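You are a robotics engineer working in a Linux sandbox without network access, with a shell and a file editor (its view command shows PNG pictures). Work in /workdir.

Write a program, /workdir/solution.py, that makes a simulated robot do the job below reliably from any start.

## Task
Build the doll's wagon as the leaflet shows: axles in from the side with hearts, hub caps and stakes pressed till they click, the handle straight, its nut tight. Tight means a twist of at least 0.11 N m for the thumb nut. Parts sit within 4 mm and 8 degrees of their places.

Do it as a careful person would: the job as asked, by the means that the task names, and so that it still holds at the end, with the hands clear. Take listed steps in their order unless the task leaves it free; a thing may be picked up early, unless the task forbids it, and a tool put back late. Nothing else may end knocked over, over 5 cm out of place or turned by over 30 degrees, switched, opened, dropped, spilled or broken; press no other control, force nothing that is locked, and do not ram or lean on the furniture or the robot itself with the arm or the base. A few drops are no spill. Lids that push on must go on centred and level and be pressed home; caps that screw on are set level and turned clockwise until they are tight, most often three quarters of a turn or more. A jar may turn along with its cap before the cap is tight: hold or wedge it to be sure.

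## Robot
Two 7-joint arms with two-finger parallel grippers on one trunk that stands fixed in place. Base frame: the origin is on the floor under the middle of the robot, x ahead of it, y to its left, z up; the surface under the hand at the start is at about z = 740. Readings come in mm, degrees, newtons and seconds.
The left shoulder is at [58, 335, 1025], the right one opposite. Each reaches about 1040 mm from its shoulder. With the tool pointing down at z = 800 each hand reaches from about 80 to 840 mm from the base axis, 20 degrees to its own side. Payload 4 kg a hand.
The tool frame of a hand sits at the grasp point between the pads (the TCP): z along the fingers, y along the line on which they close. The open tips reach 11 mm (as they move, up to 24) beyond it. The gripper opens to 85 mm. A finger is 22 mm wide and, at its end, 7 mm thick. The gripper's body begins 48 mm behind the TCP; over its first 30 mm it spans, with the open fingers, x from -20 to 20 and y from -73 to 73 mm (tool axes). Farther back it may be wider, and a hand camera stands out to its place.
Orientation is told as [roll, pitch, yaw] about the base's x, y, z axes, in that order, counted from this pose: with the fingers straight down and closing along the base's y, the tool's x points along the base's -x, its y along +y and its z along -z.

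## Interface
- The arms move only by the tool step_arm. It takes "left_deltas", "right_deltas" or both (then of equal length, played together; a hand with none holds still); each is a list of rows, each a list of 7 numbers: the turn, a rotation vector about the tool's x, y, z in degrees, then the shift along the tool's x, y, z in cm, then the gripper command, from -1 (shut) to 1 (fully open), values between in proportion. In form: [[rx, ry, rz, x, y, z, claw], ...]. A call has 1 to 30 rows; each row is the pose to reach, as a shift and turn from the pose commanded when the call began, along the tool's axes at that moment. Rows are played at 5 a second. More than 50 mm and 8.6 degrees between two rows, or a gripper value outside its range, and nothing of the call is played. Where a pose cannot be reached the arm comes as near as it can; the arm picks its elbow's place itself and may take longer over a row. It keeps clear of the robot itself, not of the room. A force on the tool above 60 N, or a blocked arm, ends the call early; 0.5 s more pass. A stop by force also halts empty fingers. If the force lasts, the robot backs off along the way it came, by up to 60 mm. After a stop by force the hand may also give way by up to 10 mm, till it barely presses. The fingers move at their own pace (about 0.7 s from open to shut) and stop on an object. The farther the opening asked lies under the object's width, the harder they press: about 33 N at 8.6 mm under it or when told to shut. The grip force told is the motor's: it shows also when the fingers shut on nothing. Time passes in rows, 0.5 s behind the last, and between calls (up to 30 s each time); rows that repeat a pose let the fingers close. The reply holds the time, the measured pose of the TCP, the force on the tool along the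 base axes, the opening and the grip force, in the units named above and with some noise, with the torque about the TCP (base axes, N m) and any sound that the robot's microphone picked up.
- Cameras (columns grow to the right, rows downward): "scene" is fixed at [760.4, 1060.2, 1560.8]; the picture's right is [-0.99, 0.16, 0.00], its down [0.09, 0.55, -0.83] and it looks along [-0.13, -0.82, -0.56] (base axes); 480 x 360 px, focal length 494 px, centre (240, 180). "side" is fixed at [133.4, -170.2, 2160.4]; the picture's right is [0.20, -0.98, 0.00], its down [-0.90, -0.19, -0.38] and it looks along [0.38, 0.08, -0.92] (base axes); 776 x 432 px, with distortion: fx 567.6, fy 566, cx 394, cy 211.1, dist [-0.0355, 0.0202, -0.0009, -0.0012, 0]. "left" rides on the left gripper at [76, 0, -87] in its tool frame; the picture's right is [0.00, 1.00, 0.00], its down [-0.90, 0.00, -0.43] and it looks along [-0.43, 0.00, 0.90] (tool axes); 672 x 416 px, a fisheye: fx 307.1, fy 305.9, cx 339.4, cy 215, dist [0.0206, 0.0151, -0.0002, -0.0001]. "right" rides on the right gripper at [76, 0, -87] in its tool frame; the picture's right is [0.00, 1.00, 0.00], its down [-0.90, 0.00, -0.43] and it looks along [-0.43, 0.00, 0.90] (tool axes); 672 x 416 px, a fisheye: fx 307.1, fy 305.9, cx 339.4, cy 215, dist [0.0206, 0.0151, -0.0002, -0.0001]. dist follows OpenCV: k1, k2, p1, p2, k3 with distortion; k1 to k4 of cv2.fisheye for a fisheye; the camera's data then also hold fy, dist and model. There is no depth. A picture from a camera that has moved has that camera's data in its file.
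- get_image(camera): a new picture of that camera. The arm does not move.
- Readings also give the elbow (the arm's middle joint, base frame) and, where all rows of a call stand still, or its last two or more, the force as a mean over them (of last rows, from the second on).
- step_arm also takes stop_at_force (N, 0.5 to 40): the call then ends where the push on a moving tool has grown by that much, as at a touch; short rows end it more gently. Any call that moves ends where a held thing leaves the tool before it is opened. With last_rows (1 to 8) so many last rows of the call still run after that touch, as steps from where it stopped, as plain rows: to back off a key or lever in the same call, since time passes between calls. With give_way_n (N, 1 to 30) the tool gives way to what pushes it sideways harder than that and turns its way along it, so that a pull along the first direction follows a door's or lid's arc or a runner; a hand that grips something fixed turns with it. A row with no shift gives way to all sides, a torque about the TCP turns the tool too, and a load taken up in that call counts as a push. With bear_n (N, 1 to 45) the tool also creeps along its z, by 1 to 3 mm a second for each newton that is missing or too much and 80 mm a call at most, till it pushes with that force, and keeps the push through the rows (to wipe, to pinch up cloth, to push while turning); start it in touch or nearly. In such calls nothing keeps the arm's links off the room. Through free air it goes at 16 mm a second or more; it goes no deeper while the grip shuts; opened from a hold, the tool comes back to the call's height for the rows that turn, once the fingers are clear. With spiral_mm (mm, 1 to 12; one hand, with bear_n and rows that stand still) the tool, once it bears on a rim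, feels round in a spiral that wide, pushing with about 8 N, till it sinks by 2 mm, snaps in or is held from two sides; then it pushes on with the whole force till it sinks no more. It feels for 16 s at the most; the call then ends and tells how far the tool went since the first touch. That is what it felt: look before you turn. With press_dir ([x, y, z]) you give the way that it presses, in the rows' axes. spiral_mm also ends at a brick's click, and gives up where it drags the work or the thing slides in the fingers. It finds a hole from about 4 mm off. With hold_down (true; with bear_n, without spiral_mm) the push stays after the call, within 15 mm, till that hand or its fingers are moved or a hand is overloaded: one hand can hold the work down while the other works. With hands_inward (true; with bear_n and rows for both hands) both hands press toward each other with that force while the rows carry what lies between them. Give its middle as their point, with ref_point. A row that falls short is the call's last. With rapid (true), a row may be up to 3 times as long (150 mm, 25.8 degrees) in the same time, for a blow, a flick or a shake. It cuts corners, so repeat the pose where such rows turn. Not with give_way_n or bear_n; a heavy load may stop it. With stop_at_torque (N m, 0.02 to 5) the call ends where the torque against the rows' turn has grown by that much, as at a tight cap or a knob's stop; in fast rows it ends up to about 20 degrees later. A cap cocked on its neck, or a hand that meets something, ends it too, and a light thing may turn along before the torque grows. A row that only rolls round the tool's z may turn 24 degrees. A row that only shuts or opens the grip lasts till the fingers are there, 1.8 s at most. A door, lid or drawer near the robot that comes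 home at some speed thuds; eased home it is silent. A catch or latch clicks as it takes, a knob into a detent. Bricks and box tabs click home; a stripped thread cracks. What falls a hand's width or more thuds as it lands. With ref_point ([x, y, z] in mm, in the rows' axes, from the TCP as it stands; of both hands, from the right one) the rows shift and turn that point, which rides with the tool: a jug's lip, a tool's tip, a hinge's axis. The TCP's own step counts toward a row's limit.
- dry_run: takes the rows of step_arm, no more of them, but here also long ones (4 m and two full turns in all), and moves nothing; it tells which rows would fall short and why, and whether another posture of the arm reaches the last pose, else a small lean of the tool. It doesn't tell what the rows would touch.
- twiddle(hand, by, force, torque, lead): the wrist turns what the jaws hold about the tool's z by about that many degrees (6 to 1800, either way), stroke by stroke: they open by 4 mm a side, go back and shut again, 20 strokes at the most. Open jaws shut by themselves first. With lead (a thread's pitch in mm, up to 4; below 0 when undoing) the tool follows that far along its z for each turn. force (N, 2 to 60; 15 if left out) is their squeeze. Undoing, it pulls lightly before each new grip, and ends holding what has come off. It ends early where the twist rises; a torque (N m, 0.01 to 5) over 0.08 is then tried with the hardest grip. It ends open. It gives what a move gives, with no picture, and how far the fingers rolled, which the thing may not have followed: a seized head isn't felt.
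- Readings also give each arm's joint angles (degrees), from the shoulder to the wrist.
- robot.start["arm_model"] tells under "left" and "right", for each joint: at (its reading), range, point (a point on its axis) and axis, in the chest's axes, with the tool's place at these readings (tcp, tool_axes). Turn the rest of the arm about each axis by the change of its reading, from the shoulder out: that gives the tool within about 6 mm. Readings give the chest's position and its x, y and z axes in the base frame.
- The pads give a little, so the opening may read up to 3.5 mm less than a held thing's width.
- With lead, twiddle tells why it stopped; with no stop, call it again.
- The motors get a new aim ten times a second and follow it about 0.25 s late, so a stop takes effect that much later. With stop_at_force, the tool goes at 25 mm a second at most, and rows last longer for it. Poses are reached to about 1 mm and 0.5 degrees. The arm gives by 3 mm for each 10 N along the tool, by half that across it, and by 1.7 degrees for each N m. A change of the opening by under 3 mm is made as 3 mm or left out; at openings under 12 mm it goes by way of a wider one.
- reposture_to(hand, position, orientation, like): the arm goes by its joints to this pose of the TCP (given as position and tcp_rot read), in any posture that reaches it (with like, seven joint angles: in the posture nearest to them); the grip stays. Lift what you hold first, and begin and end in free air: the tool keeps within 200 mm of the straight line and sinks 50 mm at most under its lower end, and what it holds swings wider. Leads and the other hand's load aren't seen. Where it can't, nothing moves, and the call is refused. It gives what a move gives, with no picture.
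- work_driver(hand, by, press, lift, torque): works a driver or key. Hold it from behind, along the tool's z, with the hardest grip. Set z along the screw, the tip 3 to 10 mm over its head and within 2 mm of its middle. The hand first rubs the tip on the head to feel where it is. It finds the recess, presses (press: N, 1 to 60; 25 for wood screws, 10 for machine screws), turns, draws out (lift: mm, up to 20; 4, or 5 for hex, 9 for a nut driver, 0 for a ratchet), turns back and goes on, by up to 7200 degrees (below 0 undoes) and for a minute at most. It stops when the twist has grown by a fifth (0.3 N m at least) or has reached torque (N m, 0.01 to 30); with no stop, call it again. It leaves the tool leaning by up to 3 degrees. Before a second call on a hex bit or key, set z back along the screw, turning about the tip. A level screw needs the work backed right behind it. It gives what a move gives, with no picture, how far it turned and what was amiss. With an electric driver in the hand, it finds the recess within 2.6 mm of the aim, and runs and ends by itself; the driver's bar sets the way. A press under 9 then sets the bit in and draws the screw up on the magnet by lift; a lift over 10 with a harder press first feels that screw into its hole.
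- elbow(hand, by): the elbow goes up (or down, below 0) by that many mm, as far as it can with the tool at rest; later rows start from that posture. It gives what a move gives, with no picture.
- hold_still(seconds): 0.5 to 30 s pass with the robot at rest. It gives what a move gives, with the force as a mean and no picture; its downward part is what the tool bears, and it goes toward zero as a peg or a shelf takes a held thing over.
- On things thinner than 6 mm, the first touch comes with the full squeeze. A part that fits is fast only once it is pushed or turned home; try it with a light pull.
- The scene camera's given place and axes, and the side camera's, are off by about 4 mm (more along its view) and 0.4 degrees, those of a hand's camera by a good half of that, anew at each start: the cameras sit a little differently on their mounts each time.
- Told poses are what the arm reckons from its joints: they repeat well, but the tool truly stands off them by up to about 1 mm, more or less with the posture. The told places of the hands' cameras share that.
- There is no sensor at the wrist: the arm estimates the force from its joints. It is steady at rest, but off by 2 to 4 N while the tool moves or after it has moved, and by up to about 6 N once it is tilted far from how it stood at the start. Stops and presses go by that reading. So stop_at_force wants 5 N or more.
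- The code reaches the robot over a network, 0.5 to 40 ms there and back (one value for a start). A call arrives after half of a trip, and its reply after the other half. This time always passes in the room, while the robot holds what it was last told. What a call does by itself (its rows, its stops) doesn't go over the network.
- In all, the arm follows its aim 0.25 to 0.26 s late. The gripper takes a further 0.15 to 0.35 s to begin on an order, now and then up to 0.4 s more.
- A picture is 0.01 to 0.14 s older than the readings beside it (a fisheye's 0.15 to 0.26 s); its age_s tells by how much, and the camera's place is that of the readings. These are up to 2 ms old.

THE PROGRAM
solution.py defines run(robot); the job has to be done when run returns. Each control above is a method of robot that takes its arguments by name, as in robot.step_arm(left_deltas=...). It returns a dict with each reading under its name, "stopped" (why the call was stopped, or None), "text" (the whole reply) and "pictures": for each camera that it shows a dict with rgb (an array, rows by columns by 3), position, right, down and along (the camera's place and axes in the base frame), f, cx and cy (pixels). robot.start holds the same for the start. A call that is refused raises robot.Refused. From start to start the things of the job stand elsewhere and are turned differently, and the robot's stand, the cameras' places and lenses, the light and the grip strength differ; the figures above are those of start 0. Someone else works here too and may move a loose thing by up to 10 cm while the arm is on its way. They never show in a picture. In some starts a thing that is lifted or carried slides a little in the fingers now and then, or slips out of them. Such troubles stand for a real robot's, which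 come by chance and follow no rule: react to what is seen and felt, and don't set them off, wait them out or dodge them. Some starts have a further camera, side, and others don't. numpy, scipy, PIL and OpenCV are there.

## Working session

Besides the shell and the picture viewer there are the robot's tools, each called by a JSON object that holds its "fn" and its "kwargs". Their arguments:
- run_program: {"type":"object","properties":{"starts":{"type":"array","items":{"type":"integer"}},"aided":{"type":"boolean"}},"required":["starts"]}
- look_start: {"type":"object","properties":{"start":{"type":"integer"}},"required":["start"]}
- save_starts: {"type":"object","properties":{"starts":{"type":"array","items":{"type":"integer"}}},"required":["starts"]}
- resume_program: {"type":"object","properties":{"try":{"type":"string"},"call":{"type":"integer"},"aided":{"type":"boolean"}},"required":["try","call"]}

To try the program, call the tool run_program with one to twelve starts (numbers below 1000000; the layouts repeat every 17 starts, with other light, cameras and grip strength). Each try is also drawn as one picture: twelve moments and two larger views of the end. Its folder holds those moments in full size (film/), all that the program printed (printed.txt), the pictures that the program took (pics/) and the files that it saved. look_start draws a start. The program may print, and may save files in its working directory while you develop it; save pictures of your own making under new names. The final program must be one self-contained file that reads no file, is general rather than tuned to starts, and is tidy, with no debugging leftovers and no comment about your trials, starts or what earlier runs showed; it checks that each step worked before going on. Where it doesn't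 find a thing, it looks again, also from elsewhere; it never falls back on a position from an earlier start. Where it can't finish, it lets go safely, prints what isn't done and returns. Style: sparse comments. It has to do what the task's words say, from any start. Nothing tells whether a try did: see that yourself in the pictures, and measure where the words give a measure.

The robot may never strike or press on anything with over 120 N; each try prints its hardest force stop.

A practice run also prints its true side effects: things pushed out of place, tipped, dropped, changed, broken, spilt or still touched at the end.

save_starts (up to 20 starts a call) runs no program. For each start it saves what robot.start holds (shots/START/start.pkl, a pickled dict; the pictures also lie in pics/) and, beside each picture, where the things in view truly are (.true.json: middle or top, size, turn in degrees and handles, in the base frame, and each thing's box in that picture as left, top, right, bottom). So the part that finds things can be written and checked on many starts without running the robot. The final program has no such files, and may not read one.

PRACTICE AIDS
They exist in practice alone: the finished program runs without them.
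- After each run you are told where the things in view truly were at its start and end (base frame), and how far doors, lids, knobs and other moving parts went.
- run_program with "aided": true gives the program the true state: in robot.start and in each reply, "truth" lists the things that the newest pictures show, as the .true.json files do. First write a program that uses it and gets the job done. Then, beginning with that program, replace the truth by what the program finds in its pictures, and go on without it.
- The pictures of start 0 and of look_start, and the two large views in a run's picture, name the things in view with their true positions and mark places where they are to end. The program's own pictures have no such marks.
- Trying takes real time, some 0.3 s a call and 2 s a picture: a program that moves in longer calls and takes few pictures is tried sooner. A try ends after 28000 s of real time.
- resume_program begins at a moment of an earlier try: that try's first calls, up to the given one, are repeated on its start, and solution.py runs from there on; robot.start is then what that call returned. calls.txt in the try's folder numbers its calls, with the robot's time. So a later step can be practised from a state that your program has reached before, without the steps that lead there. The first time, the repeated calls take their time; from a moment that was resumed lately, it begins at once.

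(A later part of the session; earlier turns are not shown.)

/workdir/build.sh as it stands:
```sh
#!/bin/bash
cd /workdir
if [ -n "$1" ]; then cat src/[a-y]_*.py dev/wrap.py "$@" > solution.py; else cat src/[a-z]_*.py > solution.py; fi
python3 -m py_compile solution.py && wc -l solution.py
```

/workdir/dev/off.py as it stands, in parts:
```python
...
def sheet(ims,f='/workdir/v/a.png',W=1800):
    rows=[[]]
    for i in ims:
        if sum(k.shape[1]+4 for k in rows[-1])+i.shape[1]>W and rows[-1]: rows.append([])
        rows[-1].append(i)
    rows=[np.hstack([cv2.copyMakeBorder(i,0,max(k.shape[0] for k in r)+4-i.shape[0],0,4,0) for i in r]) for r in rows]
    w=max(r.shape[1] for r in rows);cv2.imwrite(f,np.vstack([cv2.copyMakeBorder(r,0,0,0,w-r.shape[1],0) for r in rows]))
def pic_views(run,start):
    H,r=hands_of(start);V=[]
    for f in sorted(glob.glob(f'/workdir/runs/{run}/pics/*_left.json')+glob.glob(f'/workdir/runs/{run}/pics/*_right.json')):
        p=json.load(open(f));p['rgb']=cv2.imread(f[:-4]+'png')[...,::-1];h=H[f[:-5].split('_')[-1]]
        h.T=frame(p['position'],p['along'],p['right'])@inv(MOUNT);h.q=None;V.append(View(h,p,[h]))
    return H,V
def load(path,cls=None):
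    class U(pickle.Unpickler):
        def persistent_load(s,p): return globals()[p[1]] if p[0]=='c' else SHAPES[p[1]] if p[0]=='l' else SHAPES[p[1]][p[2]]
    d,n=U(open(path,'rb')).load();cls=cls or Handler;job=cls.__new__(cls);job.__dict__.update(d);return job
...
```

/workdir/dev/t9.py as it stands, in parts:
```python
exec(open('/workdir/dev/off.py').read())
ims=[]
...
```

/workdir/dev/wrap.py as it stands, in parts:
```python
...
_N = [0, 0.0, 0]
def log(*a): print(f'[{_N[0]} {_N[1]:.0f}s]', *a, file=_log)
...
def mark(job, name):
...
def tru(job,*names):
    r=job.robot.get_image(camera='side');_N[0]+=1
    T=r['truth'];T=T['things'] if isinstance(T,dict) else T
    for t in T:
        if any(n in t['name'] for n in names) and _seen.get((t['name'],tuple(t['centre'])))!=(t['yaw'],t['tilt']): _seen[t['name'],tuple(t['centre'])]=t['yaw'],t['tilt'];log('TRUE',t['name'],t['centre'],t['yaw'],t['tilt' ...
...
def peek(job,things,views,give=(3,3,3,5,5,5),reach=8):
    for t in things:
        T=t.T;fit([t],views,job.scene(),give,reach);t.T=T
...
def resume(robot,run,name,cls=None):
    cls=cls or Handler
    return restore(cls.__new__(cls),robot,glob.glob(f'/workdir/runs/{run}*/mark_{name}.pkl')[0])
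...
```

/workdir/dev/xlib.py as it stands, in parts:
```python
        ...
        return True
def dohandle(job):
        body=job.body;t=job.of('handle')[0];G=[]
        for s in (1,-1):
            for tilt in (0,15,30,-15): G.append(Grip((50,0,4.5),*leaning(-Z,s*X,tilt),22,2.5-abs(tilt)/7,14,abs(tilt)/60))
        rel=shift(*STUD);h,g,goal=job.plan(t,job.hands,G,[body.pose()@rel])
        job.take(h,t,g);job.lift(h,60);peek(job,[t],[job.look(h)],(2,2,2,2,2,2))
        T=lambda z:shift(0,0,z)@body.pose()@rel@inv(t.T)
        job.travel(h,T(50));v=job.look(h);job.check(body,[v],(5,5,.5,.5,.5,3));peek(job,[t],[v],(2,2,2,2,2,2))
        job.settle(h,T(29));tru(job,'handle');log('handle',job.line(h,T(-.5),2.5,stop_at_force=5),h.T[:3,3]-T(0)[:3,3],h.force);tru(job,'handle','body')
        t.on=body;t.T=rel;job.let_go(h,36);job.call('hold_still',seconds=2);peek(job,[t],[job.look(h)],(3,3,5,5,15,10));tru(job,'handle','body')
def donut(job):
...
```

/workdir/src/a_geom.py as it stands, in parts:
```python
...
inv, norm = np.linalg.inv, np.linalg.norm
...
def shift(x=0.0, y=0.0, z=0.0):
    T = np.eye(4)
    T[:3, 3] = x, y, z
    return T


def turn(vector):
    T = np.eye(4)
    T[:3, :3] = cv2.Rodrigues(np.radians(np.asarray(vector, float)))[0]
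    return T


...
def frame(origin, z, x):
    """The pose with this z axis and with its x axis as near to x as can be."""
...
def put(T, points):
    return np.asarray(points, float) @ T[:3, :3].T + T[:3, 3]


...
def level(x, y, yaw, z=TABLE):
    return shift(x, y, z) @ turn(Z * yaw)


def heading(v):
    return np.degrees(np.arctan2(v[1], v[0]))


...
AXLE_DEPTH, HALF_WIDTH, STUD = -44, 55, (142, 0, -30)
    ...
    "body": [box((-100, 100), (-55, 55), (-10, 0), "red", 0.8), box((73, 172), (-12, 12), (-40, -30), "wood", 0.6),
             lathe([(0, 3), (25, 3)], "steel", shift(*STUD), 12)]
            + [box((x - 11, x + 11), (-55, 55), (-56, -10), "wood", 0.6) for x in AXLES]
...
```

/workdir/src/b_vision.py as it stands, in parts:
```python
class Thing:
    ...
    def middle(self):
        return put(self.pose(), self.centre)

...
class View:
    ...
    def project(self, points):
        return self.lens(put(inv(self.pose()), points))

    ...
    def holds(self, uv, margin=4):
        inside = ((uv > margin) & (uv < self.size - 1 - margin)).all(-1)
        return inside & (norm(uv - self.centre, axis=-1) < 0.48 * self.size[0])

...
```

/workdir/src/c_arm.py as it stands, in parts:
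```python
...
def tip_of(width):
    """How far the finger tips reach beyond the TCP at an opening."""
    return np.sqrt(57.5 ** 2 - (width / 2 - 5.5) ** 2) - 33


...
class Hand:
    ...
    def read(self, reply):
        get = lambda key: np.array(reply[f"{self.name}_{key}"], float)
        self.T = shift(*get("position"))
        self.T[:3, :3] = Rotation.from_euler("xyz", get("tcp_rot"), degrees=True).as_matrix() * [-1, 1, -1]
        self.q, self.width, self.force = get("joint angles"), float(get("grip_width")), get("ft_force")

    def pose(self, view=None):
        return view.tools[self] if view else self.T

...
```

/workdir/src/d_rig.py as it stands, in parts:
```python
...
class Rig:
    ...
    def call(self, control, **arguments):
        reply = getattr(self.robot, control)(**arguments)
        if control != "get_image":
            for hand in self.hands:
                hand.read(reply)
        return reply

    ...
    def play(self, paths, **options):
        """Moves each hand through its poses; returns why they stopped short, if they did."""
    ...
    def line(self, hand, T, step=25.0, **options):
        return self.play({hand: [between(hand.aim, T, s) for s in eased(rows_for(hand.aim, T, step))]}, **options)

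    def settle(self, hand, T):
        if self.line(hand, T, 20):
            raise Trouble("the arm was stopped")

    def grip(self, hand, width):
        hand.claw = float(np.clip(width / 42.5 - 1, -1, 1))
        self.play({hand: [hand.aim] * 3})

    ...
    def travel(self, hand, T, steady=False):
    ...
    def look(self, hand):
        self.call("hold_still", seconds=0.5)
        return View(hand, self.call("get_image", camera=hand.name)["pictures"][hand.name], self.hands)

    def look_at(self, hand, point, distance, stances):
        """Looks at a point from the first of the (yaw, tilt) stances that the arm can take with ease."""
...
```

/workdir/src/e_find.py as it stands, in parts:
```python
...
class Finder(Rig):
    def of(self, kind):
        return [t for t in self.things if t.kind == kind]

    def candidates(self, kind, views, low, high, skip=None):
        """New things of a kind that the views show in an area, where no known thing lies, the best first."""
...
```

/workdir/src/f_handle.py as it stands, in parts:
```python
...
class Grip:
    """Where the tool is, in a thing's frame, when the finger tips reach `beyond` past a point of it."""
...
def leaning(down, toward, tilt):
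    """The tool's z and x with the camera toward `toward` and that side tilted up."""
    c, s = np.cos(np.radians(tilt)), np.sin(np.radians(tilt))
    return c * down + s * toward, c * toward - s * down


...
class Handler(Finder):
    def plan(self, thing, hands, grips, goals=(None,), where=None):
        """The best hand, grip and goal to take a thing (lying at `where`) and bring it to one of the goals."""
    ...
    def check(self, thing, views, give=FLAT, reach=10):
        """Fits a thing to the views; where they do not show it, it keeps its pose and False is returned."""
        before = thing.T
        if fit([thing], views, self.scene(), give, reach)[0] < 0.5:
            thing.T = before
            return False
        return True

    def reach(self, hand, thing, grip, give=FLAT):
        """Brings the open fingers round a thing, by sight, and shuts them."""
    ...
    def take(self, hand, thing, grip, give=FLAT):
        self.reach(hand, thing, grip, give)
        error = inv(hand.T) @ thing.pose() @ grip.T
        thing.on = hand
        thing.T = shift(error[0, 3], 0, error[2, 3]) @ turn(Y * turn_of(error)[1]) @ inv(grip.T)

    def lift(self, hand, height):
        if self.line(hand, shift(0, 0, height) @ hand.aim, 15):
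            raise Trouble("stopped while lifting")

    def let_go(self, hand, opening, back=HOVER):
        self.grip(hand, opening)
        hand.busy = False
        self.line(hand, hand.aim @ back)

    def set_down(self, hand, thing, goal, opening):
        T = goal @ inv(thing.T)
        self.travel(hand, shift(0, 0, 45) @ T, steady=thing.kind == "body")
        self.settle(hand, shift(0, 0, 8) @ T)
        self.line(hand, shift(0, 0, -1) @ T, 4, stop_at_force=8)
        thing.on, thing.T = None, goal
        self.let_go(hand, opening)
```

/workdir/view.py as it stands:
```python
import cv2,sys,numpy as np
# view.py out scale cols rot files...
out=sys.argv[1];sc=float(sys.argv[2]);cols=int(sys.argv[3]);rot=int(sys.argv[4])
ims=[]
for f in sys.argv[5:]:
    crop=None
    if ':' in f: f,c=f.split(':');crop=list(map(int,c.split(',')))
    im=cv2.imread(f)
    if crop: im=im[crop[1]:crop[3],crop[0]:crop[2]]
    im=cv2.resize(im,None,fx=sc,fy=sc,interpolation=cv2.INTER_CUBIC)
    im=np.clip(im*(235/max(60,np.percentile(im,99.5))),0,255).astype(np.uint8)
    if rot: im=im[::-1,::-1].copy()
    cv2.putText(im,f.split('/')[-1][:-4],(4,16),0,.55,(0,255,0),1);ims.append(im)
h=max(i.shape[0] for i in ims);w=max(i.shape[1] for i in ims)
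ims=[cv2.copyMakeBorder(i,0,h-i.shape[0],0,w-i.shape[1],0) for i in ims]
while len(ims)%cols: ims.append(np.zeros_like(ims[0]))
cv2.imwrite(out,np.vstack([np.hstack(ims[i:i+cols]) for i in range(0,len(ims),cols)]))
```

```bash
cd /workdir && ./lg 027 "" 400 | grep -v "hold_\|step_\|repos" | head -80
```

```text
[858 1392s] fit#162 handle on - q=0.94 moved [-0.2 -0.4 -0. ] [-0. 0. -0.] at [ 627.2 -285.4 743.9]
[865 1402s] fit#163 handle on right q=0.75 moved [-0.9 0.3 1.9] [ 0.1 -0.3 -0.1] at [ 626.3 -285.2 802.7]
[867 1407s] Traceback (most recent call last):
 File "solution.py", line 1053, in run
 try: f(robot)
 ~^^^^^^^
 File "solution.py", line 1249, in run
 dohandle(job);mark(job,'handle');donut(job)
 ~~~~~~~~^^^^^
 File "solution.py", line 1229, in dohandle
 job.travel(h,T(50));v=job.look(h);job.check(body,[v],(5,5,.5,.5,.5,3));peek(job,[t],[v],(2,2,2,2,2,2))
 ~~~~~~~~~~^^^^^^^^^
 File "solution.py", line 769, in travel
 raise Trouble(f"stopped on the way: {stopped}")
<run_path>.Trouble: stopped on the way: stopped in row 13 (right hand): the held thing left the tool; the commanded pose is now the measured one
```

```bash
cd /workdir && cat > dev/x4.py <<'E'
@guarded
def run(robot):
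        job=resume(robot,'026','short');L,R=job.hands;body=job.body;_N[0]=867
        for h in job.hands: h.read(robot.start);h.aim=h.T
        job.of('handle')[0].T=level(594,55,-92)@shift(-45)
        dohandle(job);mark(job,'handle');donut(job)
E
./build.sh dev/xlib.py dev/x4.py
```

```text
1251 solution.py
```

{"fn": "resume_program", "kwargs": {"try": "027_start0", "call": 867, "aided": true}}

```text
start 0: the program ran to its end; ended at 1419 s after 5 calls; force stops 0; side effects: none; picture: runs/028_start0/film.png
truly, at the start (base frame, mm): doll wagon body middle [614.0, -65.0, 768.0], turned 93.0 degrees; wagon axle middle [657.0, 260.0, 761.0], turned -174.0 degrees; wagon wheel middle [468.0, 244.0, 774.0], turned -74.0 degrees; wagon wheel middle [491.0, 168.0, 774.0], turned -74.0 degrees; wagon axle middle [701.0, 264.0, 761.0], turned -174.0 degrees; wagon wheel middle [522.0, 260.0, 774.0], turned -74.0 degrees; wagon wheel middle [544.0, 183.0, 774.0], turned -74.0 degrees; long side rail middle [481.0, -10.0, 745.0], turned 82.0 degrees; short end rail middle [764.0, -351.0, 745.0], turned 170.0 degrees; long side rail middle [535.0, -422.0, 745.0], turned 41.0 degrees; short end rail middle [796.0, -465.0, 745.0], turned 66.0 degrees; wagon handle middle [627.0, -285.0, 744.0], turned -21.0 degrees; hub cap middle [792.0, 281.0, 746.0], turned -40.0 degrees; hub cap middle [789.0, 204.0, 746.0], turned 96.0 degrees; corner stake middle [659.0, 120.0, 748.0], turned -23.0 degrees; corner stake middle [495.0, -133.0, 748.0], turned -82.0 degrees
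truly, at the end (base frame, mm): doll wagon body middle [481.0, -126.0, 782.0], turned 91.0 degrees; wagon axle middle [483.0, -224.0, 767.0], turned 92.0 degrees; wagon wheel middle [543.0, -100.0, 768.0], turned -90.0 degrees; wagon wheel middle [545.0, -222.0, 768.0], turned -88.0 degrees; wagon axle middle [480.0, -100.0, 767.0], turned 90.0 degrees; wagon wheel middle [417.0, -101.0, 768.0], turned -90.0 degrees; wagon wheel middle [418.0, -226.0, 768.0], turned -88.0 degrees; long side rail middle [440.0, -163.0, 827.0], turned 91.0 degrees; short end rail middle [479.0, -75.0, 837.0], turned -179.0 degrees; long side rail middle [524.0, -162.0, 827.0], turned 91.0 degrees; short end rail middle [796.0, -465.0, 745.0], turned 66.0 degrees; wagon handle middle [372.0, 16.0, 744.0], turned -5.0 degrees; hub cap middle [404.0, -226.0, 767.0], turned 92.0 degrees; hub cap middle [401.0, -101.0, 767.0], turned -90.0 degrees; corner stake middle [438.0, -76.0, 826.0], turned 36.0 degrees; corner stake middle [525.0, -248.0, 826.0], turned -180.0 degrees
", line 1251, in run
    dohandle(job);mark(job,'handle');donut(job)
    ~~~~~~~~^^^^^
  File "solution.py", line 1227, in dohandle
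    job.take(h,t,g);job.lift(h,60);peek(job,[t],[job.look(h)],(2,2,2,2,2,2))
    ~~~~~~~~^^^^^^^
  File "solution.py", line 946, in take
    self.reach(hand, thing, grip, give)
    ~~~~~~~~~~^^^^^^^^^^^^^^^^^^^^^^^^^
  File "solution.py", line 935, in reach
    raise Trouble(f"the {thing.kind} is not where it was")
<run_path>.Trouble: the handle is not where it was
```

```bash
cd /workdir && ./lg 028 "" 700 | grep -v "hold_\|step_\|repos" | head -80
```

```text
[872 1419s] fit#162 handle on - q=0.00 moved [0. 0. 0.] [ 0. 0. -0.] at [594. 55. 744.5]
[872 1419s] Traceback (most recent call last):
 File "solution.py", line 1053, in run
 try: f(robot)
 ~^^^^^^^
 File "solution.py", line 1251, in run
 dohandle(job);mark(job,'handle');donut(job)
 ~~~~~~~~^^^^^
 File "solution.py", line 1227, in dohandle
 job.take(h,t,g);job.lift(h,60);peek(job,[t],[job.look(h)],(2,2,2,2,2,2))
 ~~~~~~~~^^^^^^^
 File "solution.py", line 946, in take
 self.reach(hand, thing, grip, give)
 ~~~~~~~~~~^^^^^^^^^^^^^^^^^^^^^^^^^
 File "solution.py", line 935, in reach
 raise Trouble(f"the {thing.kind} is not where it was")
<run_path>.Trouble: the handle is not where it was
```

```bash
cd /workdir && ./lg 027 "" 200 | grep -A4 "fit#163" | head -5; ./lg 028 "" 200 | head -5; tail -8 runs/028_start0/calls.txt; python3 view.py v/a.png 1 2 0 runs/027_start0/film/11* runs/028_start0/film/11* runs/028_start0/film/09* runs/028_start0/pics/*
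```

```text
[865 1402s] fit#163 handle on right q=0.75 moved [-0.9 0.3 1.9] [ 0.1 -0.3 -0.1] at [ 626.3 -285.2 802.7]
[866 1404s] step_ r 6 [ 632.2 -286.8 885.8] w 21.9 F [-0.1 0.1 -2.3] 
[867 1407s] step_ r 20 [561.3 -79.6 903.9] w 0.0 F [ 0.4 -1.1 -0.1] {'heard': 'thud', 'stopped in row 13 (right hand)': 'the held thing left the tool; the commanded pose is now the measured one'} stop
[867 1407s] Traceback (most recent call last):
 File "solution.py", line 1053, in run
[868 1410s] step_ l 3 [ 400.8 359.8 1000.4] w 55.6 F [ 0. 1. -0.2] 
[869 1414s] step_ r 17 [ 401. -359.8 1000.5] w 36.0 F [ 0.6 0. -0.6] {'heard': 'thud, thud'} 
[870 1418s] step_ l 16 [595. 51.6 829.7] w 55.6 F [0.3 2.2 0.2] 
[872 1419s] fit#162 handle on - q=0.00 moved [0. 0. 0.] [ 0. 0. -0.] at [594. 55. 744.5]
[872 1419s] Traceback (most recent call last):
865 1401.8 s get_image
866 1403.7 s step_arm
867 1408.2 s step_arm
868 1410.0 s step_arm
869 1414.0 s step_arm
870 1417.9 s step_arm
871 1418.9 s hold_still
872 1418.9 s get_imageTraceback (most recent call last):
  File "/workdir/view.py", line 10, in <module>
    im=cv2.resize(im,None,fx=sc,fy=sc,interpolation=cv2.INTER_CUBIC)
cv2.error: OpenCV(4.12.0) /io/opencv/modules/imgproc/src/resize.cpp:4208: error: (-215:Assertion failed) !ssize.empty() in function 'resize'
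```

View /workdir/runs/028_start0/film.png

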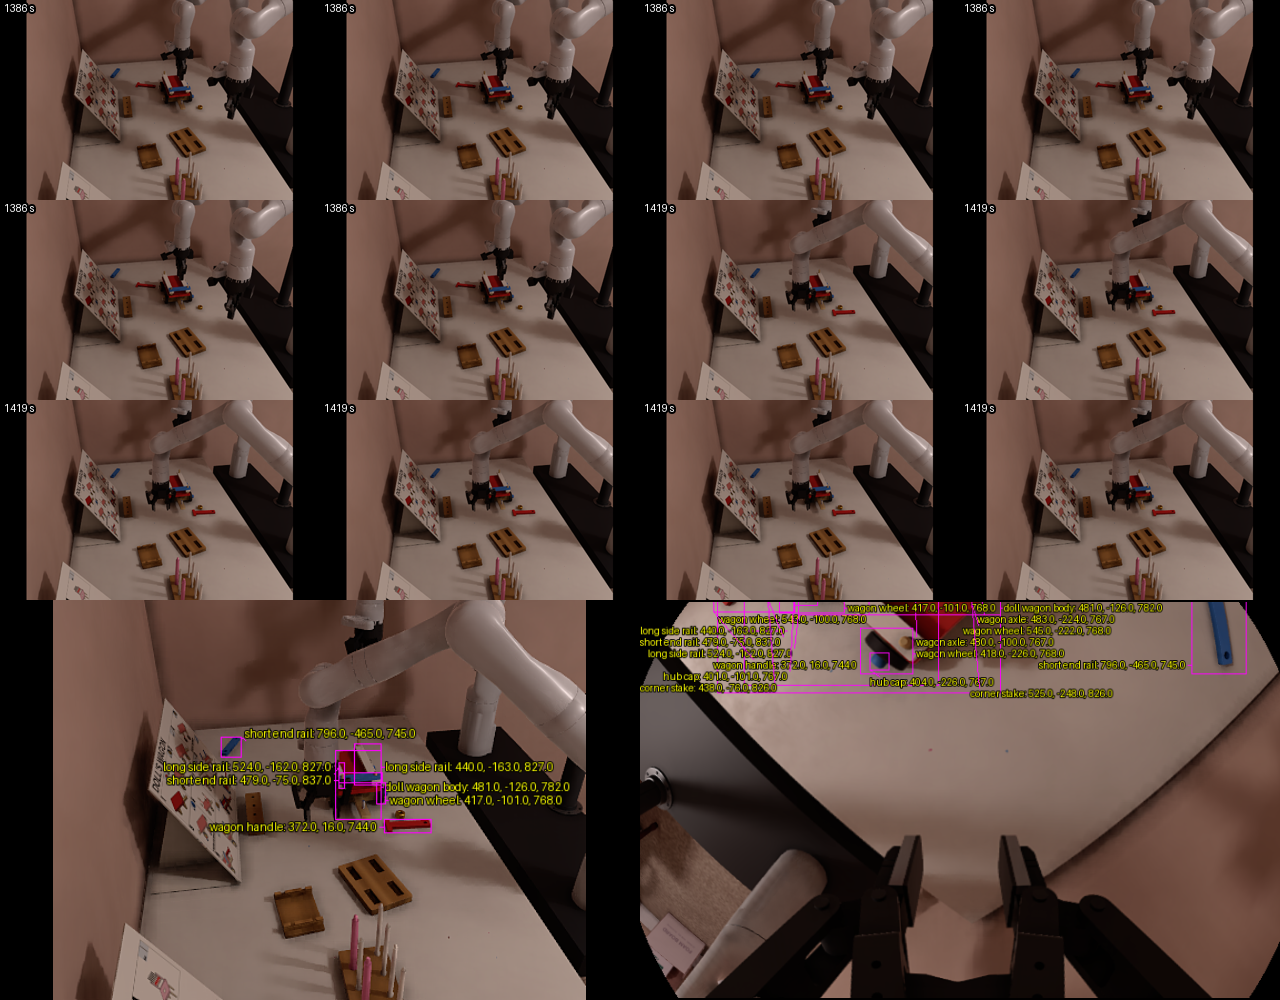

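```bash
cd /workdir && cat > dev/x4.py <<'E'
@guarded
def run(robot):
        job=resume(robot,'026','short');L,R=job.hands;body=job.body
        job.call('hold_still',seconds=1)
        dohandle(job);mark(job,'handle');donut(job)
E
./build.sh dev/xlib.py dev/x4.py
```

```text
1250 solution.py
```

{"fn": "resume_program", "kwargs": {"try": "026_start0", "call": 854, "aided": true}}

```text
start 0: the program ran to its end; ended at 1429 s after 31 calls; force stops 0; side effects: none; picture: runs/029_start0/film.png
truly, at the start (base frame, mm): doll wagon body middle [614.0, -65.0, 768.0], turned 93.0 degrees; wagon axle middle [657.0, 260.0, 761.0], turned -174.0 degrees; wagon wheel middle [468.0, 244.0, 774.0], turned -74.0 degrees; wagon wheel middle [491.0, 168.0, 774.0], turned -74.0 degrees; wagon axle middle [701.0, 264.0, 761.0], turned -174.0 degrees; wagon wheel middle [522.0, 260.0, 774.0], turned -74.0 degrees; wagon wheel middle [544.0, 183.0, 774.0], turned -74.0 degrees; long side rail middle [481.0, -10.0, 745.0], turned 82.0 degrees; short end rail middle [764.0, -351.0, 745.0], turned 170.0 degrees; long side rail middle [535.0, -422.0, 745.0], turned 41.0 degrees; short end rail middle [796.0, -465.0, 745.0], turned 66.0 degrees; wagon handle middle [627.0, -285.0, 744.0], turned -21.0 degrees; hub cap middle [792.0, 281.0, 746.0], turned -40.0 degrees; hub cap middle [789.0, 204.0, 746.0], turned 96.0 degrees; corner stake middle [659.0, 120.0, 748.0], turned -23.0 degrees; corner stake middle [495.0, -133.0, 748.0], turned -82.0 degrees
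truly, at the end (base frame, mm): doll wagon body middle [481.0, -126.0, 782.0], turned 91.0 degrees; wagon wheel middle [543.0, -100.0, 768.0], turned -89.0 degrees; wagon wheel middle [545.0, -223.0, 768.0], turned -89.0 degrees; wagon axle middle [481.0, -101.0, 767.0], turned 90.0 degrees; wagon wheel middle [417.0, -101.0, 768.0], turned -90.0 degrees; long side rail middle [440.0, -163.0, 827.0], turned 91.0 degrees; short end rail middle [479.0, -75.0, 837.0], turned -179.0 degrees; long side rail middle [522.0, -161.0, 827.0], turned 91.0 degrees; short end rail middle [796.0, -465.0, 745.0], turned 66.0 degrees; wagon handle middle [472.0, 21.0, 777.0], turned 92.0 degrees; hub cap middle [402.0, -101.0, 767.0], turned -90.0 degrees; corner stake middle [438.0, -76.0, 826.0], turned 35.0 degrees; corner stake middle [525.0, -249.0, 826.0], turned 180.0 degrees; corner stake middle [522.0, -75.0, 826.0], turned 178.0 degrees; corner stake middle [441.0, -250.0, 826.0], turned -82.0 degrees; thumb nut middle [380.0, -25.0, 747.0], turned -143.0 degrees
                     ~~~~~^^^^^
  File "solution.py", line 1235, in donut
    h,g,_=job.plan(t,[R],G);job.take(R,t,g);job.lift(R,60);peek(job,[t],[job.look(R)],(2,2,2,2,2,.1));R.busy=True
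                            ~~~~~~~~^^^^^^^
  File "solution.py", line 946, in take
    self.reach(hand, thing, grip, give)
    ~~~~~~~~~~^^^^^^^^^^^^^^^^^^^^^^^^^
  File "solution.py", line 935, in reach
    raise Trouble(f"the {thing.kind} is not where it was")
<run_path>.Trouble: the nut is not where it was
```

```bash
cd /workdir && ./lg 029 "" 700 | grep -v "hold_\|step_\|repos" | head -80
```

```text
[859 1394s] fit#162 handle on - q=0.95 moved [ 0.1 -0.1 -0. ] [-0. 0. -0.] at [ 627.5 -285.1 743.9]
[866 1404s] fit#163 handle on right q=0.76 moved [-1.3 0.3 1.9] [-0. -0.3 -0. ] at [ 626.7 -284.6 802.3]
[871 1413s] fit#164 body on - q=0.33 moved [-0.1 2.7 -0. ] [-0. -0. -0.1] at [ 480.2 -123.7 781.3]
[871 1413s] fit#165 handle on right q=0.83 moved [-1.3 0.3 2.1] [ 0.1 -0.1 -0. ] at [477.4 23.2 831.1]
[873 1414s] TRUE wagon handle [477.0, 24.0, 813.0] 91.0 0
[874 1417s] handle stopped in row 10 (right hand): FORCE
[875 1417s] TRUE doll wagon body [481.0, -126.0, 783.0] 91.0 3
[875 1417s] TRUE wagon handle [478.0, 25.0, 800.0] 91.0 2
[880 1423s] fit#166 handle on body q=0.92 moved [-2.5 4.8 -6.4] [-0.7 39.6 1.3] at [472.4 22. 776.7]
[881 1423s] TRUE doll wagon body [481.0, -126.0, 782.0] 91.0 0
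[881 1423s] TRUE wagon handle [472.0, 21.0, 777.0] 92.0 37
[881 1423s] MARK handle real 18
[885 1428s] fit#167 nut on - q=0.00 moved [0. 0. 0.] [ 0. 0. -0.] at [349.9 -0.1 747.1]
[885 1428s] Traceback (most recent call last):
 File "solution.py", line 1053, in run
 try: f(robot)
 ~^^^^^^^
 File "solution.py", line 1250, in run
 dohandle(job);mark(job,'handle');donut(job)
 ~~~~~^^^^^
 File "solution.py", line 1235, in donut
 h,g,_=job.plan(t,[R],G);job.take(R,t,g);job.lift(R,60);peek(job,[t],[job.look(R)],(2,2,2,2,2,.1));R.busy=True
 ~~~~~~~~^^^^^^^
 File "solution.py", line 946, in take
 self.reach(hand, thing, grip, give)
 ~~~~~~~~~~^^^^^^^^^^^^^^^^^^^^^^^^^
 File "solution.py", line 935, in reach
 raise Trouble(f"the {thing.kind} is not where it was")
<run_path>.Trouble: the nut is not where it was
```

```bash
cd /workdir && ./lg 029 "" 220 | sed -n '/\[867/,/\[880/p'; grep "^\[874" runs/029*/log.txt | cut -c1-400; python3 view.py v/a.png 0.6 2 0 runs/029_start0/fits/164_0.jpg runs/029_start0/fits/166_0.jpg
```

```text
[867 1406s] step_ r 6 [ 633.1 -286.1 885.7] w 21.9 F [-0.9 -0.1 -1.2] 
[868 1410s] step_ r 19 [476. 30.2 914.5] w 21.9 F [ 1.9 -1.8 -0.5] 
[869 1412s] step_ r 5 [477. 29.3 854.3] w 21.9 F [-0.4 0.5 2.1] 
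[871 1413s] fit#164 body on - q=0.33 moved [-0.1 2.7 -0. ] [-0. -0. -0.1] at [ 480.2 -123.7 781.3]
[871 1413s] fit#165 handle on right q=0.83 moved [-1.3 0.3 2.1] [ 0.1 -0.1 -0. ] at [477.4 23.2 831.1]
[872 1414s] step_ r 5 [477. 29.3 833.8] w 21.9 F [-0.3 -0.6 0.1] 
[873 1414s] TRUE wagon handle [477.0, 24.0, 813.0] 91.0 0
[874 1417s] step_ r 15 [477.5 30.6 820.7] w 21.9 F [-0.2 1.3 1.2] {'stop_at_force': 5}  stopped in row 10 (right hand): FORCE
[874 1417s] handle stopped in row 10 (right hand): FORCE
[875 1417s] TRUE doll wagon body [481.0, -126.0, 783.0] 91.0 3
[875 1417s] TRUE wagon handle [478.0, 25.0, 800.0] 91.0 2
[876 1418s] step_ r 3 [476.5 29.7 818.6] w 36.0 F [ 0.3 0.3 -0.8] 
[877 1420s] step_ r 6 [476.6 30.1 884.5] w 36.0 F [ 0.3 -0.4 -1.2] 
[880 1423s] fit#166 handle on body q=0.92 moved [-2.5 4.8 -6.4] [-0.7 39.6 1.3] at [472.4 22. 776.7]
[874 1417s]     step_ r 15 [477.5  30.6 820.7] w 21.9 F [-0.2  1.3  1.2] q [37 46 -6 81  6 54 46] {'stop_at_force': 5} {'stopped in row 10 (right hand)': "the force on the tool changed by as much as was asked; the commanded pose now lies on the row's line, as far along as the tool got"} stopped in row 10 (right hand): the force on the tool changed by as much as was asked; the commanded pose now li
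[874 1417s] handle stopped in row 10 (right hand): the force on the tool changed by as much as was asked; the commanded pose now lies on the row's line, as far along as the tool got [ 0.4  1.1 16.1] [-0.2  1.3  1.2]
```

View /workdir/v/a.png

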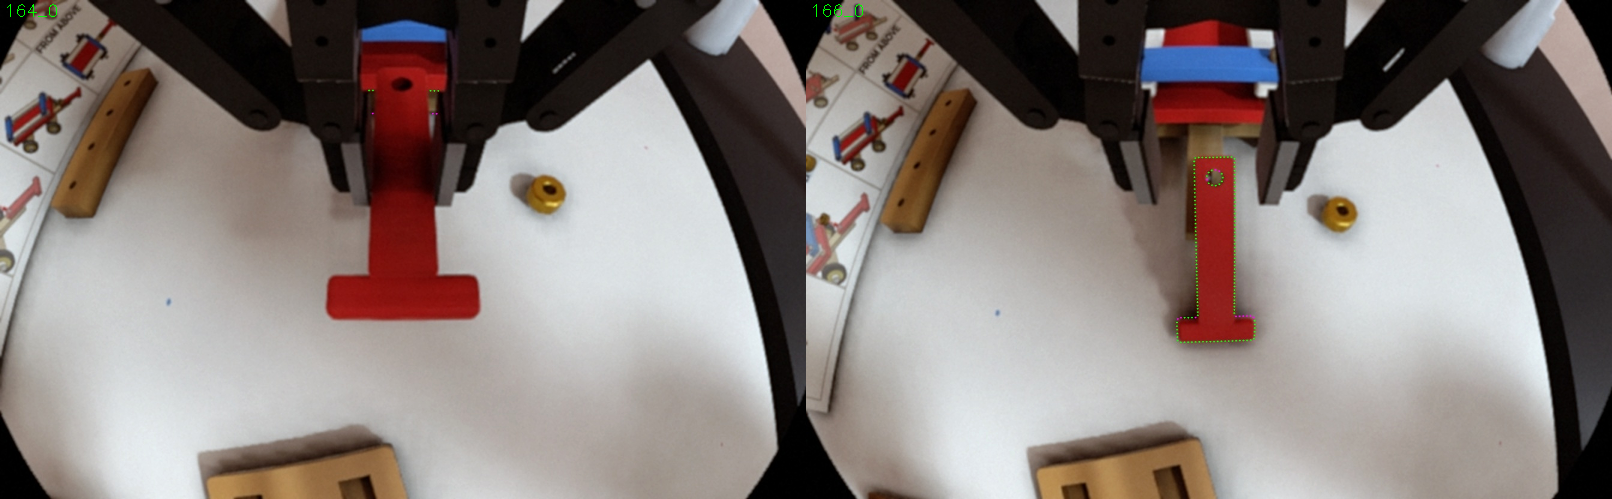

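```bash
cd /workdir && cat > dev/t8.py <<'E'
exec(open('/workdir/dev/off.py').read())
job=load('/workdir/runs/026_start0/mark_short.pkl');body=job.body
ims=[]
for run in ('025_start0','026_start0'):
  H,V=pic_views(run,0)
  for h in job.hands: H[h.name].mount=h.mount
  for i,v in enumerate(V):
    p=put(body.pose(),(142,0,-18));uv=v.project(p);d=norm(v.pose()[:3,3]-p)
    if v.holds(uv,30) and d<260:
        r=int(307*24/d);u=uv.astype(int);sc=200/r/2*1.5
        im=cv2.resize(np.clip(v.rgb[...,::-1]*190,0,255).astype(np.uint8)[max(u[1]-r,0):u[1]+r,max(u[0]-r,0):u[0]+r],(300,300),interpolation=cv2.INTER_CUBIC)
        for z in (0,25):
            for q in v.project(put(body.pose(),[(142+3*np.cos(a),3*np.sin(a),-30+z) for a in np.arange(8)*np.pi/4])):
                cv2.circle(im,tuple(((q-u+r+.5)*150/r).astype(int)),1,(0,255,0),-1)
        cv2.putText(im,f'{run[:3]} {i} d{d:.0f}',(2,14),0,.5,(255,0,0),1);ims.append(im)
sheet(ims[:15],W=1550)
E
python3 dev/t8.py
```

```text
(no output)
```

View /workdir/v/a.png

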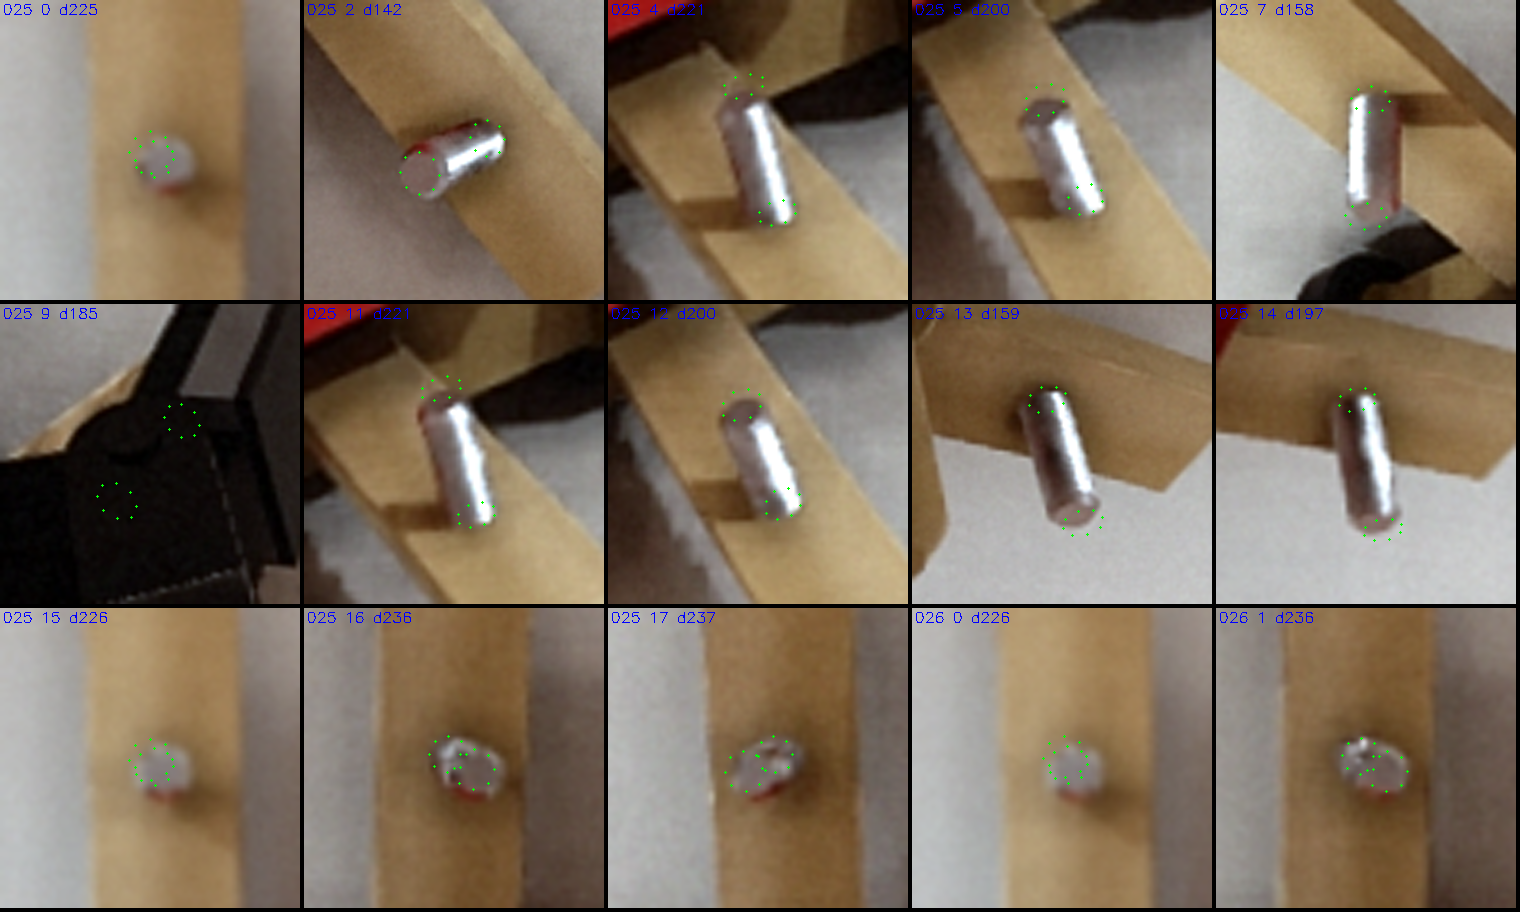

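```bash
cd /workdir && sed -i 's/lathe(\[(0, 3), (25, 3)\], "steel"/lathe([(0, 4), (23, 4)], "steel"/' src/a_geom.py && python3 - <<'E'
s=open('dev/xlib.py').read()
s=s[:s.index("def dohandle")]
s+='''def refind(job,t,h):
        p=t.middle();v=job.look_at(h,p,300,[(h.side*a,0) for a in (90,60,120,30,150)])
        t.T=next(job.candidates(t.kind,[v],p[:2]-130,p[:2]+130,t)).T;job.check(t,[v])
def hgrips(x): return [Grip((x,0,4.5),*leaning(-Z,s*X,tilt),22,2.5-abs(tilt)/7,14,abs(tilt)/60) for s in (1,-1) for tilt in (0,15,30,-15)]
def holddown(job,h):
        P=job.body.pose();job.grip(h,0);A=frame(put(P,(-55,0,tip_of(0))),-Z,-P[:3,0])
        job.travel(h,shift(0,0,55)@A);job.check(job.body,[job.look(h)],(5,5,.5,.5,.5,3));h.busy=True;job.settle(h,shift(0,0,4)@A);job.line(h,shift(0,0,-7)@A,2);log('hold',h.force)
def dohandle(job):
        L,R=job.hands;body=job.body;t=job.of('handle')[0]
        h,g,goal=job.plan(t,[R],hgrips(50),[level(580,40,90)]);job.take(h,t,g);job.lift(h,60);job.set_down(h,t,goal,36);mark(job,'relayed')
def dohandle2(job):
        L,R=job.hands;body=job.body;t=job.of('handle')[0]
        rel=shift(*STUD);h,g,goal=job.plan(t,[L],hgrips(2),[body.pose()@rel])
        job.take(h,t,g);job.lift(h,60);peek(job,[t],[job.look(h)],(2,2,.3,.5,1,1));L.busy=True;holddown(job,R)
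        T=lambda z:shift(0,0,z)@body.pose()@rel@inv(t.T)
        job.travel(h,T(45));v=job.look(h);job.check(body,[v,job.look(R)],(5,5,.5,.5,.5,3));job.check(t,[v],(2,2,.3,.5,1,1))
        job.settle(h,T(26));mark(job,'hover');tru(job,'handle');log('handle',job.line(h,T(16),1.5,stop_at_force=5),h.T[:3,3]-T(0)[:3,3],h.force);tru(job,'handle','body')
        if h.T[2,3]-T(0)[2,3]>17.5:
            job.play({h:[h.aim]*3},bear_n=8,spiral_mm=4);log(job.reply['text'][-900:]);h.aim=h.T;log(h.T[:3,3]-T(0)[:3,3]);tru(job,'handle','body')
        D=h.aim[:3,3]-T(0)[:3,3];log('down',job.line(h,shift(0,0,-D[2]-.5)@h.aim,2.5,stop_at_force=6),h.T[:3,3]-T(0)[:3,3]);tru(job,'handle','body')
        t.on=body;t.T=rel;job.let_go(h,36);job.lift(R,60);R.busy=False;peek(job,[t],[job.look(h)],(3,3,5,5,15,10));tru(job,'handle','body')
def donut(job):
        L,R=job.hands;body=job.body;t=job.of('nut')[0];handle=job.of('handle')[0]
        G=[Grip((0,0,14),-Z,turn(Z*a)[:3,0],23.8,7,14) for a in range(0,360,30)]
        for _ in range(2):
            try: h,g,_=job.plan(t,[R],G);job.take(R,t,g);break
            except Trouble: refind(job,t,R)
        job.lift(R,60);peek(job,[t],[job.look(R)],(2,2,2,2,2,.1));R.busy=True
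        gh=Grip((72,0,4.5),*leaning(-Z,-X,50),22,4,16);job.reach(L,handle,gh,(2,2,3,2,10,10));L.busy=True;handle.T=shift(*STUD)
        job.line(L,body.pose()@shift(*STUD)@gh.T,3);tru(job,'handle','body')
        def T(z,a=0):
            P=body.pose();return frame(put(P,STUD)+Z*z,-Z,turn(Z*a)[:3,:3]@-P[:3,0])@shift(*-put(t.T,(0,0,0)))
        job.travel(R,T(60));v=job.look(R);job.check(body,[v],(5,5,.5,.5,.5,3));peek(job,[t],[v],(2,2,2,2,2,.1))
        job.settle(R,T(27));mark(job,'over');log('nut',job.line(R,T(8),1.5,stop_at_force=5),R.T[:3,3]-T(0)[:3,3],R.force);tru(job,'nut','handle','body')
        mark(job,'nuton')
        for by in (40,100,200):
            r=job.call('twiddle',hand='right',by=by,lead=1.25,torque=.14);log(r['text'][:1200] if by==40 else '',heading(R.T[:3,0]),R.T[:3,3]-T(0)[:3,3]);R.aim=R.T;tru(job,'nut','handle','body')
'''
open('dev/xlib.py','w').write(s)
E
cat > dev/x4.py <<'E'
@guarded
def run(robot):
        job=resume(robot,'026','short');L,R=job.hands;body=job.body
        job.call('hold_still',seconds=1.5)
        dohandle(job);dohandle2(job);mark(job,'handle');donut(job)
E
./build.sh dev/xlib.py dev/x4.py
```

```text
1263 solution.py
```

{"fn": "resume_program", "kwargs": {"try": "026_start0", "call": 854, "aided": true}}

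```text
start 0: the program ran to its end; ended at 1540 s after 90 calls; force stops 0; side effects: wg handle is still touched; wg nut is still touched; picture: runs/030_start0/film.png
truly, at the start (base frame, mm): doll wagon body middle [614.0, -65.0, 768.0], turned 93.0 degrees; wagon axle middle [657.0, 260.0, 761.0], turned -174.0 degrees; wagon wheel middle [468.0, 244.0, 774.0], turned -74.0 degrees; wagon wheel middle [491.0, 168.0, 774.0], turned -74.0 degrees; wagon axle middle [701.0, 264.0, 761.0], turned -174.0 degrees; wagon wheel middle [522.0, 260.0, 774.0], turned -74.0 degrees; wagon wheel middle [544.0, 183.0, 774.0], turned -74.0 degrees; long side rail middle [481.0, -10.0, 745.0], turned 82.0 degrees; short end rail middle [764.0, -351.0, 745.0], turned 170.0 degrees; long side rail middle [535.0, -422.0, 745.0], turned 41.0 degrees; short end rail middle [796.0, -465.0, 745.0], turned 66.0 degrees; wagon handle middle [627.0, -285.0, 744.0], turned -21.0 degrees; hub cap middle [792.0, 281.0, 746.0], turned -40.0 degrees; hub cap middle [789.0, 204.0, 746.0], turned 96.0 degrees; corner stake middle [659.0, 120.0, 748.0], turned -23.0 degrees; corner stake middle [495.0, -133.0, 748.0], turned -82.0 degrees
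truly, at the end (base frame, mm): doll wagon body middle [484.0, -152.0, 783.0], turned 100.0 degrees; wagon wheel middle [541.0, -116.0, 768.0], turned -81.0 degrees; wagon wheel middle [561.0, -238.0, 771.0], turned -80.0 degrees; wagon axle middle [480.0, -127.0, 767.0], turned -80.0 degrees; wagon wheel middle [417.0, -137.0, 768.0], turned -84.0 degrees; wagon wheel middle [435.0, -259.0, 772.0], turned -80.0 degrees; long side rail middle [449.0, -191.0, 831.0], turned 100.0 degrees; short end rail middle [475.0, -98.0, 835.0], turned -170.0 degrees; long side rail middle [530.0, -177.0, 830.0], turned 100.0 degrees; short end rail middle [796.0, -465.0, 745.0], turned 66.0 degrees; wagon handle middle [461.0, -7.0, 775.0], turned 98.0 degrees; hub cap middle [422.0, -262.0, 773.0], turned 99.0 degrees; hub cap middle [402.0, -139.0, 767.0], turned -98.0 degrees; corner stake middle [433.0, -106.0, 824.0], turned 44.0 degrees; corner stake middle [545.0, -263.0, 834.0], turned -172.0 degrees; corner stake middle [516.0, -92.0, 824.0], turned -173.0 degrees
);mark(job,'handle');donut(job)
                                                    ~~~~~^^^^^
  File "solution.py", line 1250, in donut
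    gh=Grip((72,0,4.5),*leaning(-Z,-X,50),22,4,16);job.reach(L,handle,gh,(2,2,3,2,10,10));L.busy=True;handle.T=shift(*STUD)
                                                   ~~~~~~~~~^^^^^^^^^^^^^^^^^^^^^^^^^^^^^
  File "solution.py", line 943, in reach
    raise Trouble(f"the fingers missed the {thing.kind}")
<run_path>.Trouble: the fingers missed the handle
```

```bash
cd /workdir && ./lg 030 "" 700 | grep -v "hold_\|step_\|repos" | head -80
```

```text
[859 1394s] fit#162 handle on - q=0.96 moved [-0.1 -0.2 -0. ] [ 0. -0. -0.1] at [ 627.3 -285.2 743.9]
[869 1414s] MARK relayed real 9
[876 1429s] fit#163 handle on - q=0.91 moved [-0.1 0.4 -0. ] [ 0. -0. 0.1] at [579.9 85.4 744.5]
[883 1439s] fit#164 handle on left q=0.83 moved [-0.2 0.4 0.3] [-0. -0. 0.3] at [580. 85.4 803.7]
[889 1450s] fit#165 body on - q=0.86 moved [-2.2 0.3 0. ] [ 0. -0. -1.] at [ 478.1 -126.1 781.3]
[891 1454s] hold [-2. -0.9 13.1]
[897 1460s] fit#166 body on - q=0.67 moved [-0.4 -0.6 -0. ] [ 0. -0. 1.3] at [ 477.8 -126.7 781.3]
[897 1460s] fit#167 handle on left q=0.73 moved [-0.4 0.4 0.3] [-0. 0.1 0.2] at [478. 24.5 827.5]
[898 1462s] MARK hover real 35
[899 1462s] TRUE wagon handle [474.0, 25.0, 809.0] 91.0 0
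[900 1464s] handle stopped in row 8 (left hand): FORCE
[901 1464s] TRUE doll wagon body [482.0, -126.0, 782.0] 91.0 0
[901 1464s] TRUE wagon handle [474.0, 25.0, 806.0] 91.0 0
[902 1472s] ft_mean force: [-0.66, 0.95, 7.3]
left_ft_torque: [-0.32, -0.12, -0.01]
left_grip_width: 21.9
left_finger_force: 32.8
left_joint angles: [41.1, 45.8, 2.3, 84.5, -2.9, 49.2, -129.2]
left_elbow: [290.9, 135.2, 1318.0]
right_position: [483.2, -216.1, 834.6]
right_tcp_rot: [-0.3, 0.1, 91.2]
right_ft_force: [1.4, 1.3, 0.1]
right_mean force: [0.51, 0.34, 2.71]
right_ft_torque: [-0.28, 0.38, -0.04]
right_grip_width: 0.0
right_finger_force: 26.4
right_joint angles: [15.3, 32.7, 0.5, 105.6, -0.2, 41.5, -103.6]
right_elbow: [281.0, -274.9, 1379.0]
left joints allow a turn about the tool's z of: [350.0, -80.0]
the left tool went since the first touch: [0.4, -3.4, -21.8]
chest position: [-0.1, -0.2, 1024.7]
chest axes: [[1.0, 0.0, 0.0001], [0.0, 1.0, 0.0], [-0.0001, 0.0, 1.0]]
stopped in row 3 (left hand): it sank and bears again, or is held from two sides; the commanded pose is now the measured one
[902 1472s] [ 1.3 -3.2 0.1]
[903 1472s] TRUE doll wagon body [480.0, -127.0, 782.0] 93.0 0
[903 1472s] TRUE wagon handle [475.0, 21.0, 783.0] 91.0 1
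[904 1474s] down None [ 1.3 -3.1 -0.2]
[905 1474s] TRUE doll wagon body [480.0, -127.0, 782.0] 93.0 1
[910 1480s] fit#168 handle on body q=0.95 moved [-2.9 -1.5 -1.7] [-0.1 16.5 -0.2] at [475.5 21.3 781.6]
[911 1480s] TRUE doll wagon body [480.0, -127.0, 782.0] 93.0 0
[911 1480s] TRUE wagon handle [475.0, 20.0, 782.0] 91.0 11
[911 1480s] MARK handle real 54
[920 1501s] fit#169 nut on - q=0.00 moved [0. 0. 0.] [ 0. 0. -0.] at [349.9 -0.1 747.1]
[923 1504s] fit#170 nut on - q=0.97 moved [-0.5 0.3 0. ] [-0. -0. -0.7] at [379.4 -23.8 747.1]
[927 1508s] fit#171 nut on - q=0.95 moved [ 0.1 -0.4 -0. ] [-0. -0. -0.5] at [379.5 -24.1 747.1]
[934 1518s] fit#172 nut on right q=0.69 moved [ 0.5 0.2 -0.6] [-0.5 -1.5 0. ] at [379.5 -23.5 808.6]
[940 1533s] fit#173 handle on body q=0.99 moved [-4.4 -0.8 -2.4] [ 0.2 12.2 -0.1] at [474.8 19.8 780.8]
[944 1540s] Traceback (most recent call last):
 File "solution.py", line 1053, in run
 try: f(robot)
 ~^^^^^^^
 File "solution.py", line 1263, in run
 dohandle(job);dohandle2(job);mark(job,'handle');donut(job)
 ~~~~~^^^^^
 File "solution.py", line 1250, in donut
 gh=Grip((72,0,4.5),*leaning(-Z,-X,50),22,4,16);job.reach(L,handle,gh,(2,2,3,2,10,10));L.busy=True;handle.T=shift(*STUD)
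 ~~~~~~~~~^^^^^^^^^^^^^^^^^^^^^^^^^^^^^
 File "solution.py", line 943, in reach
 raise Trouble(f"the fingers missed the {thing.kind}")
<run_path>.Trouble: the fingers missed the handle
```

```bash
cd /workdir && python3 view.py v/a.png 0.6 2 0 runs/030_start0/fits/165_0.jpg runs/030_start0/fits/166_0.jpg runs/030_start0/fits/166_1.jpg runs/030_start0/fits/172_0.jpg
```

```text
(no output)
```

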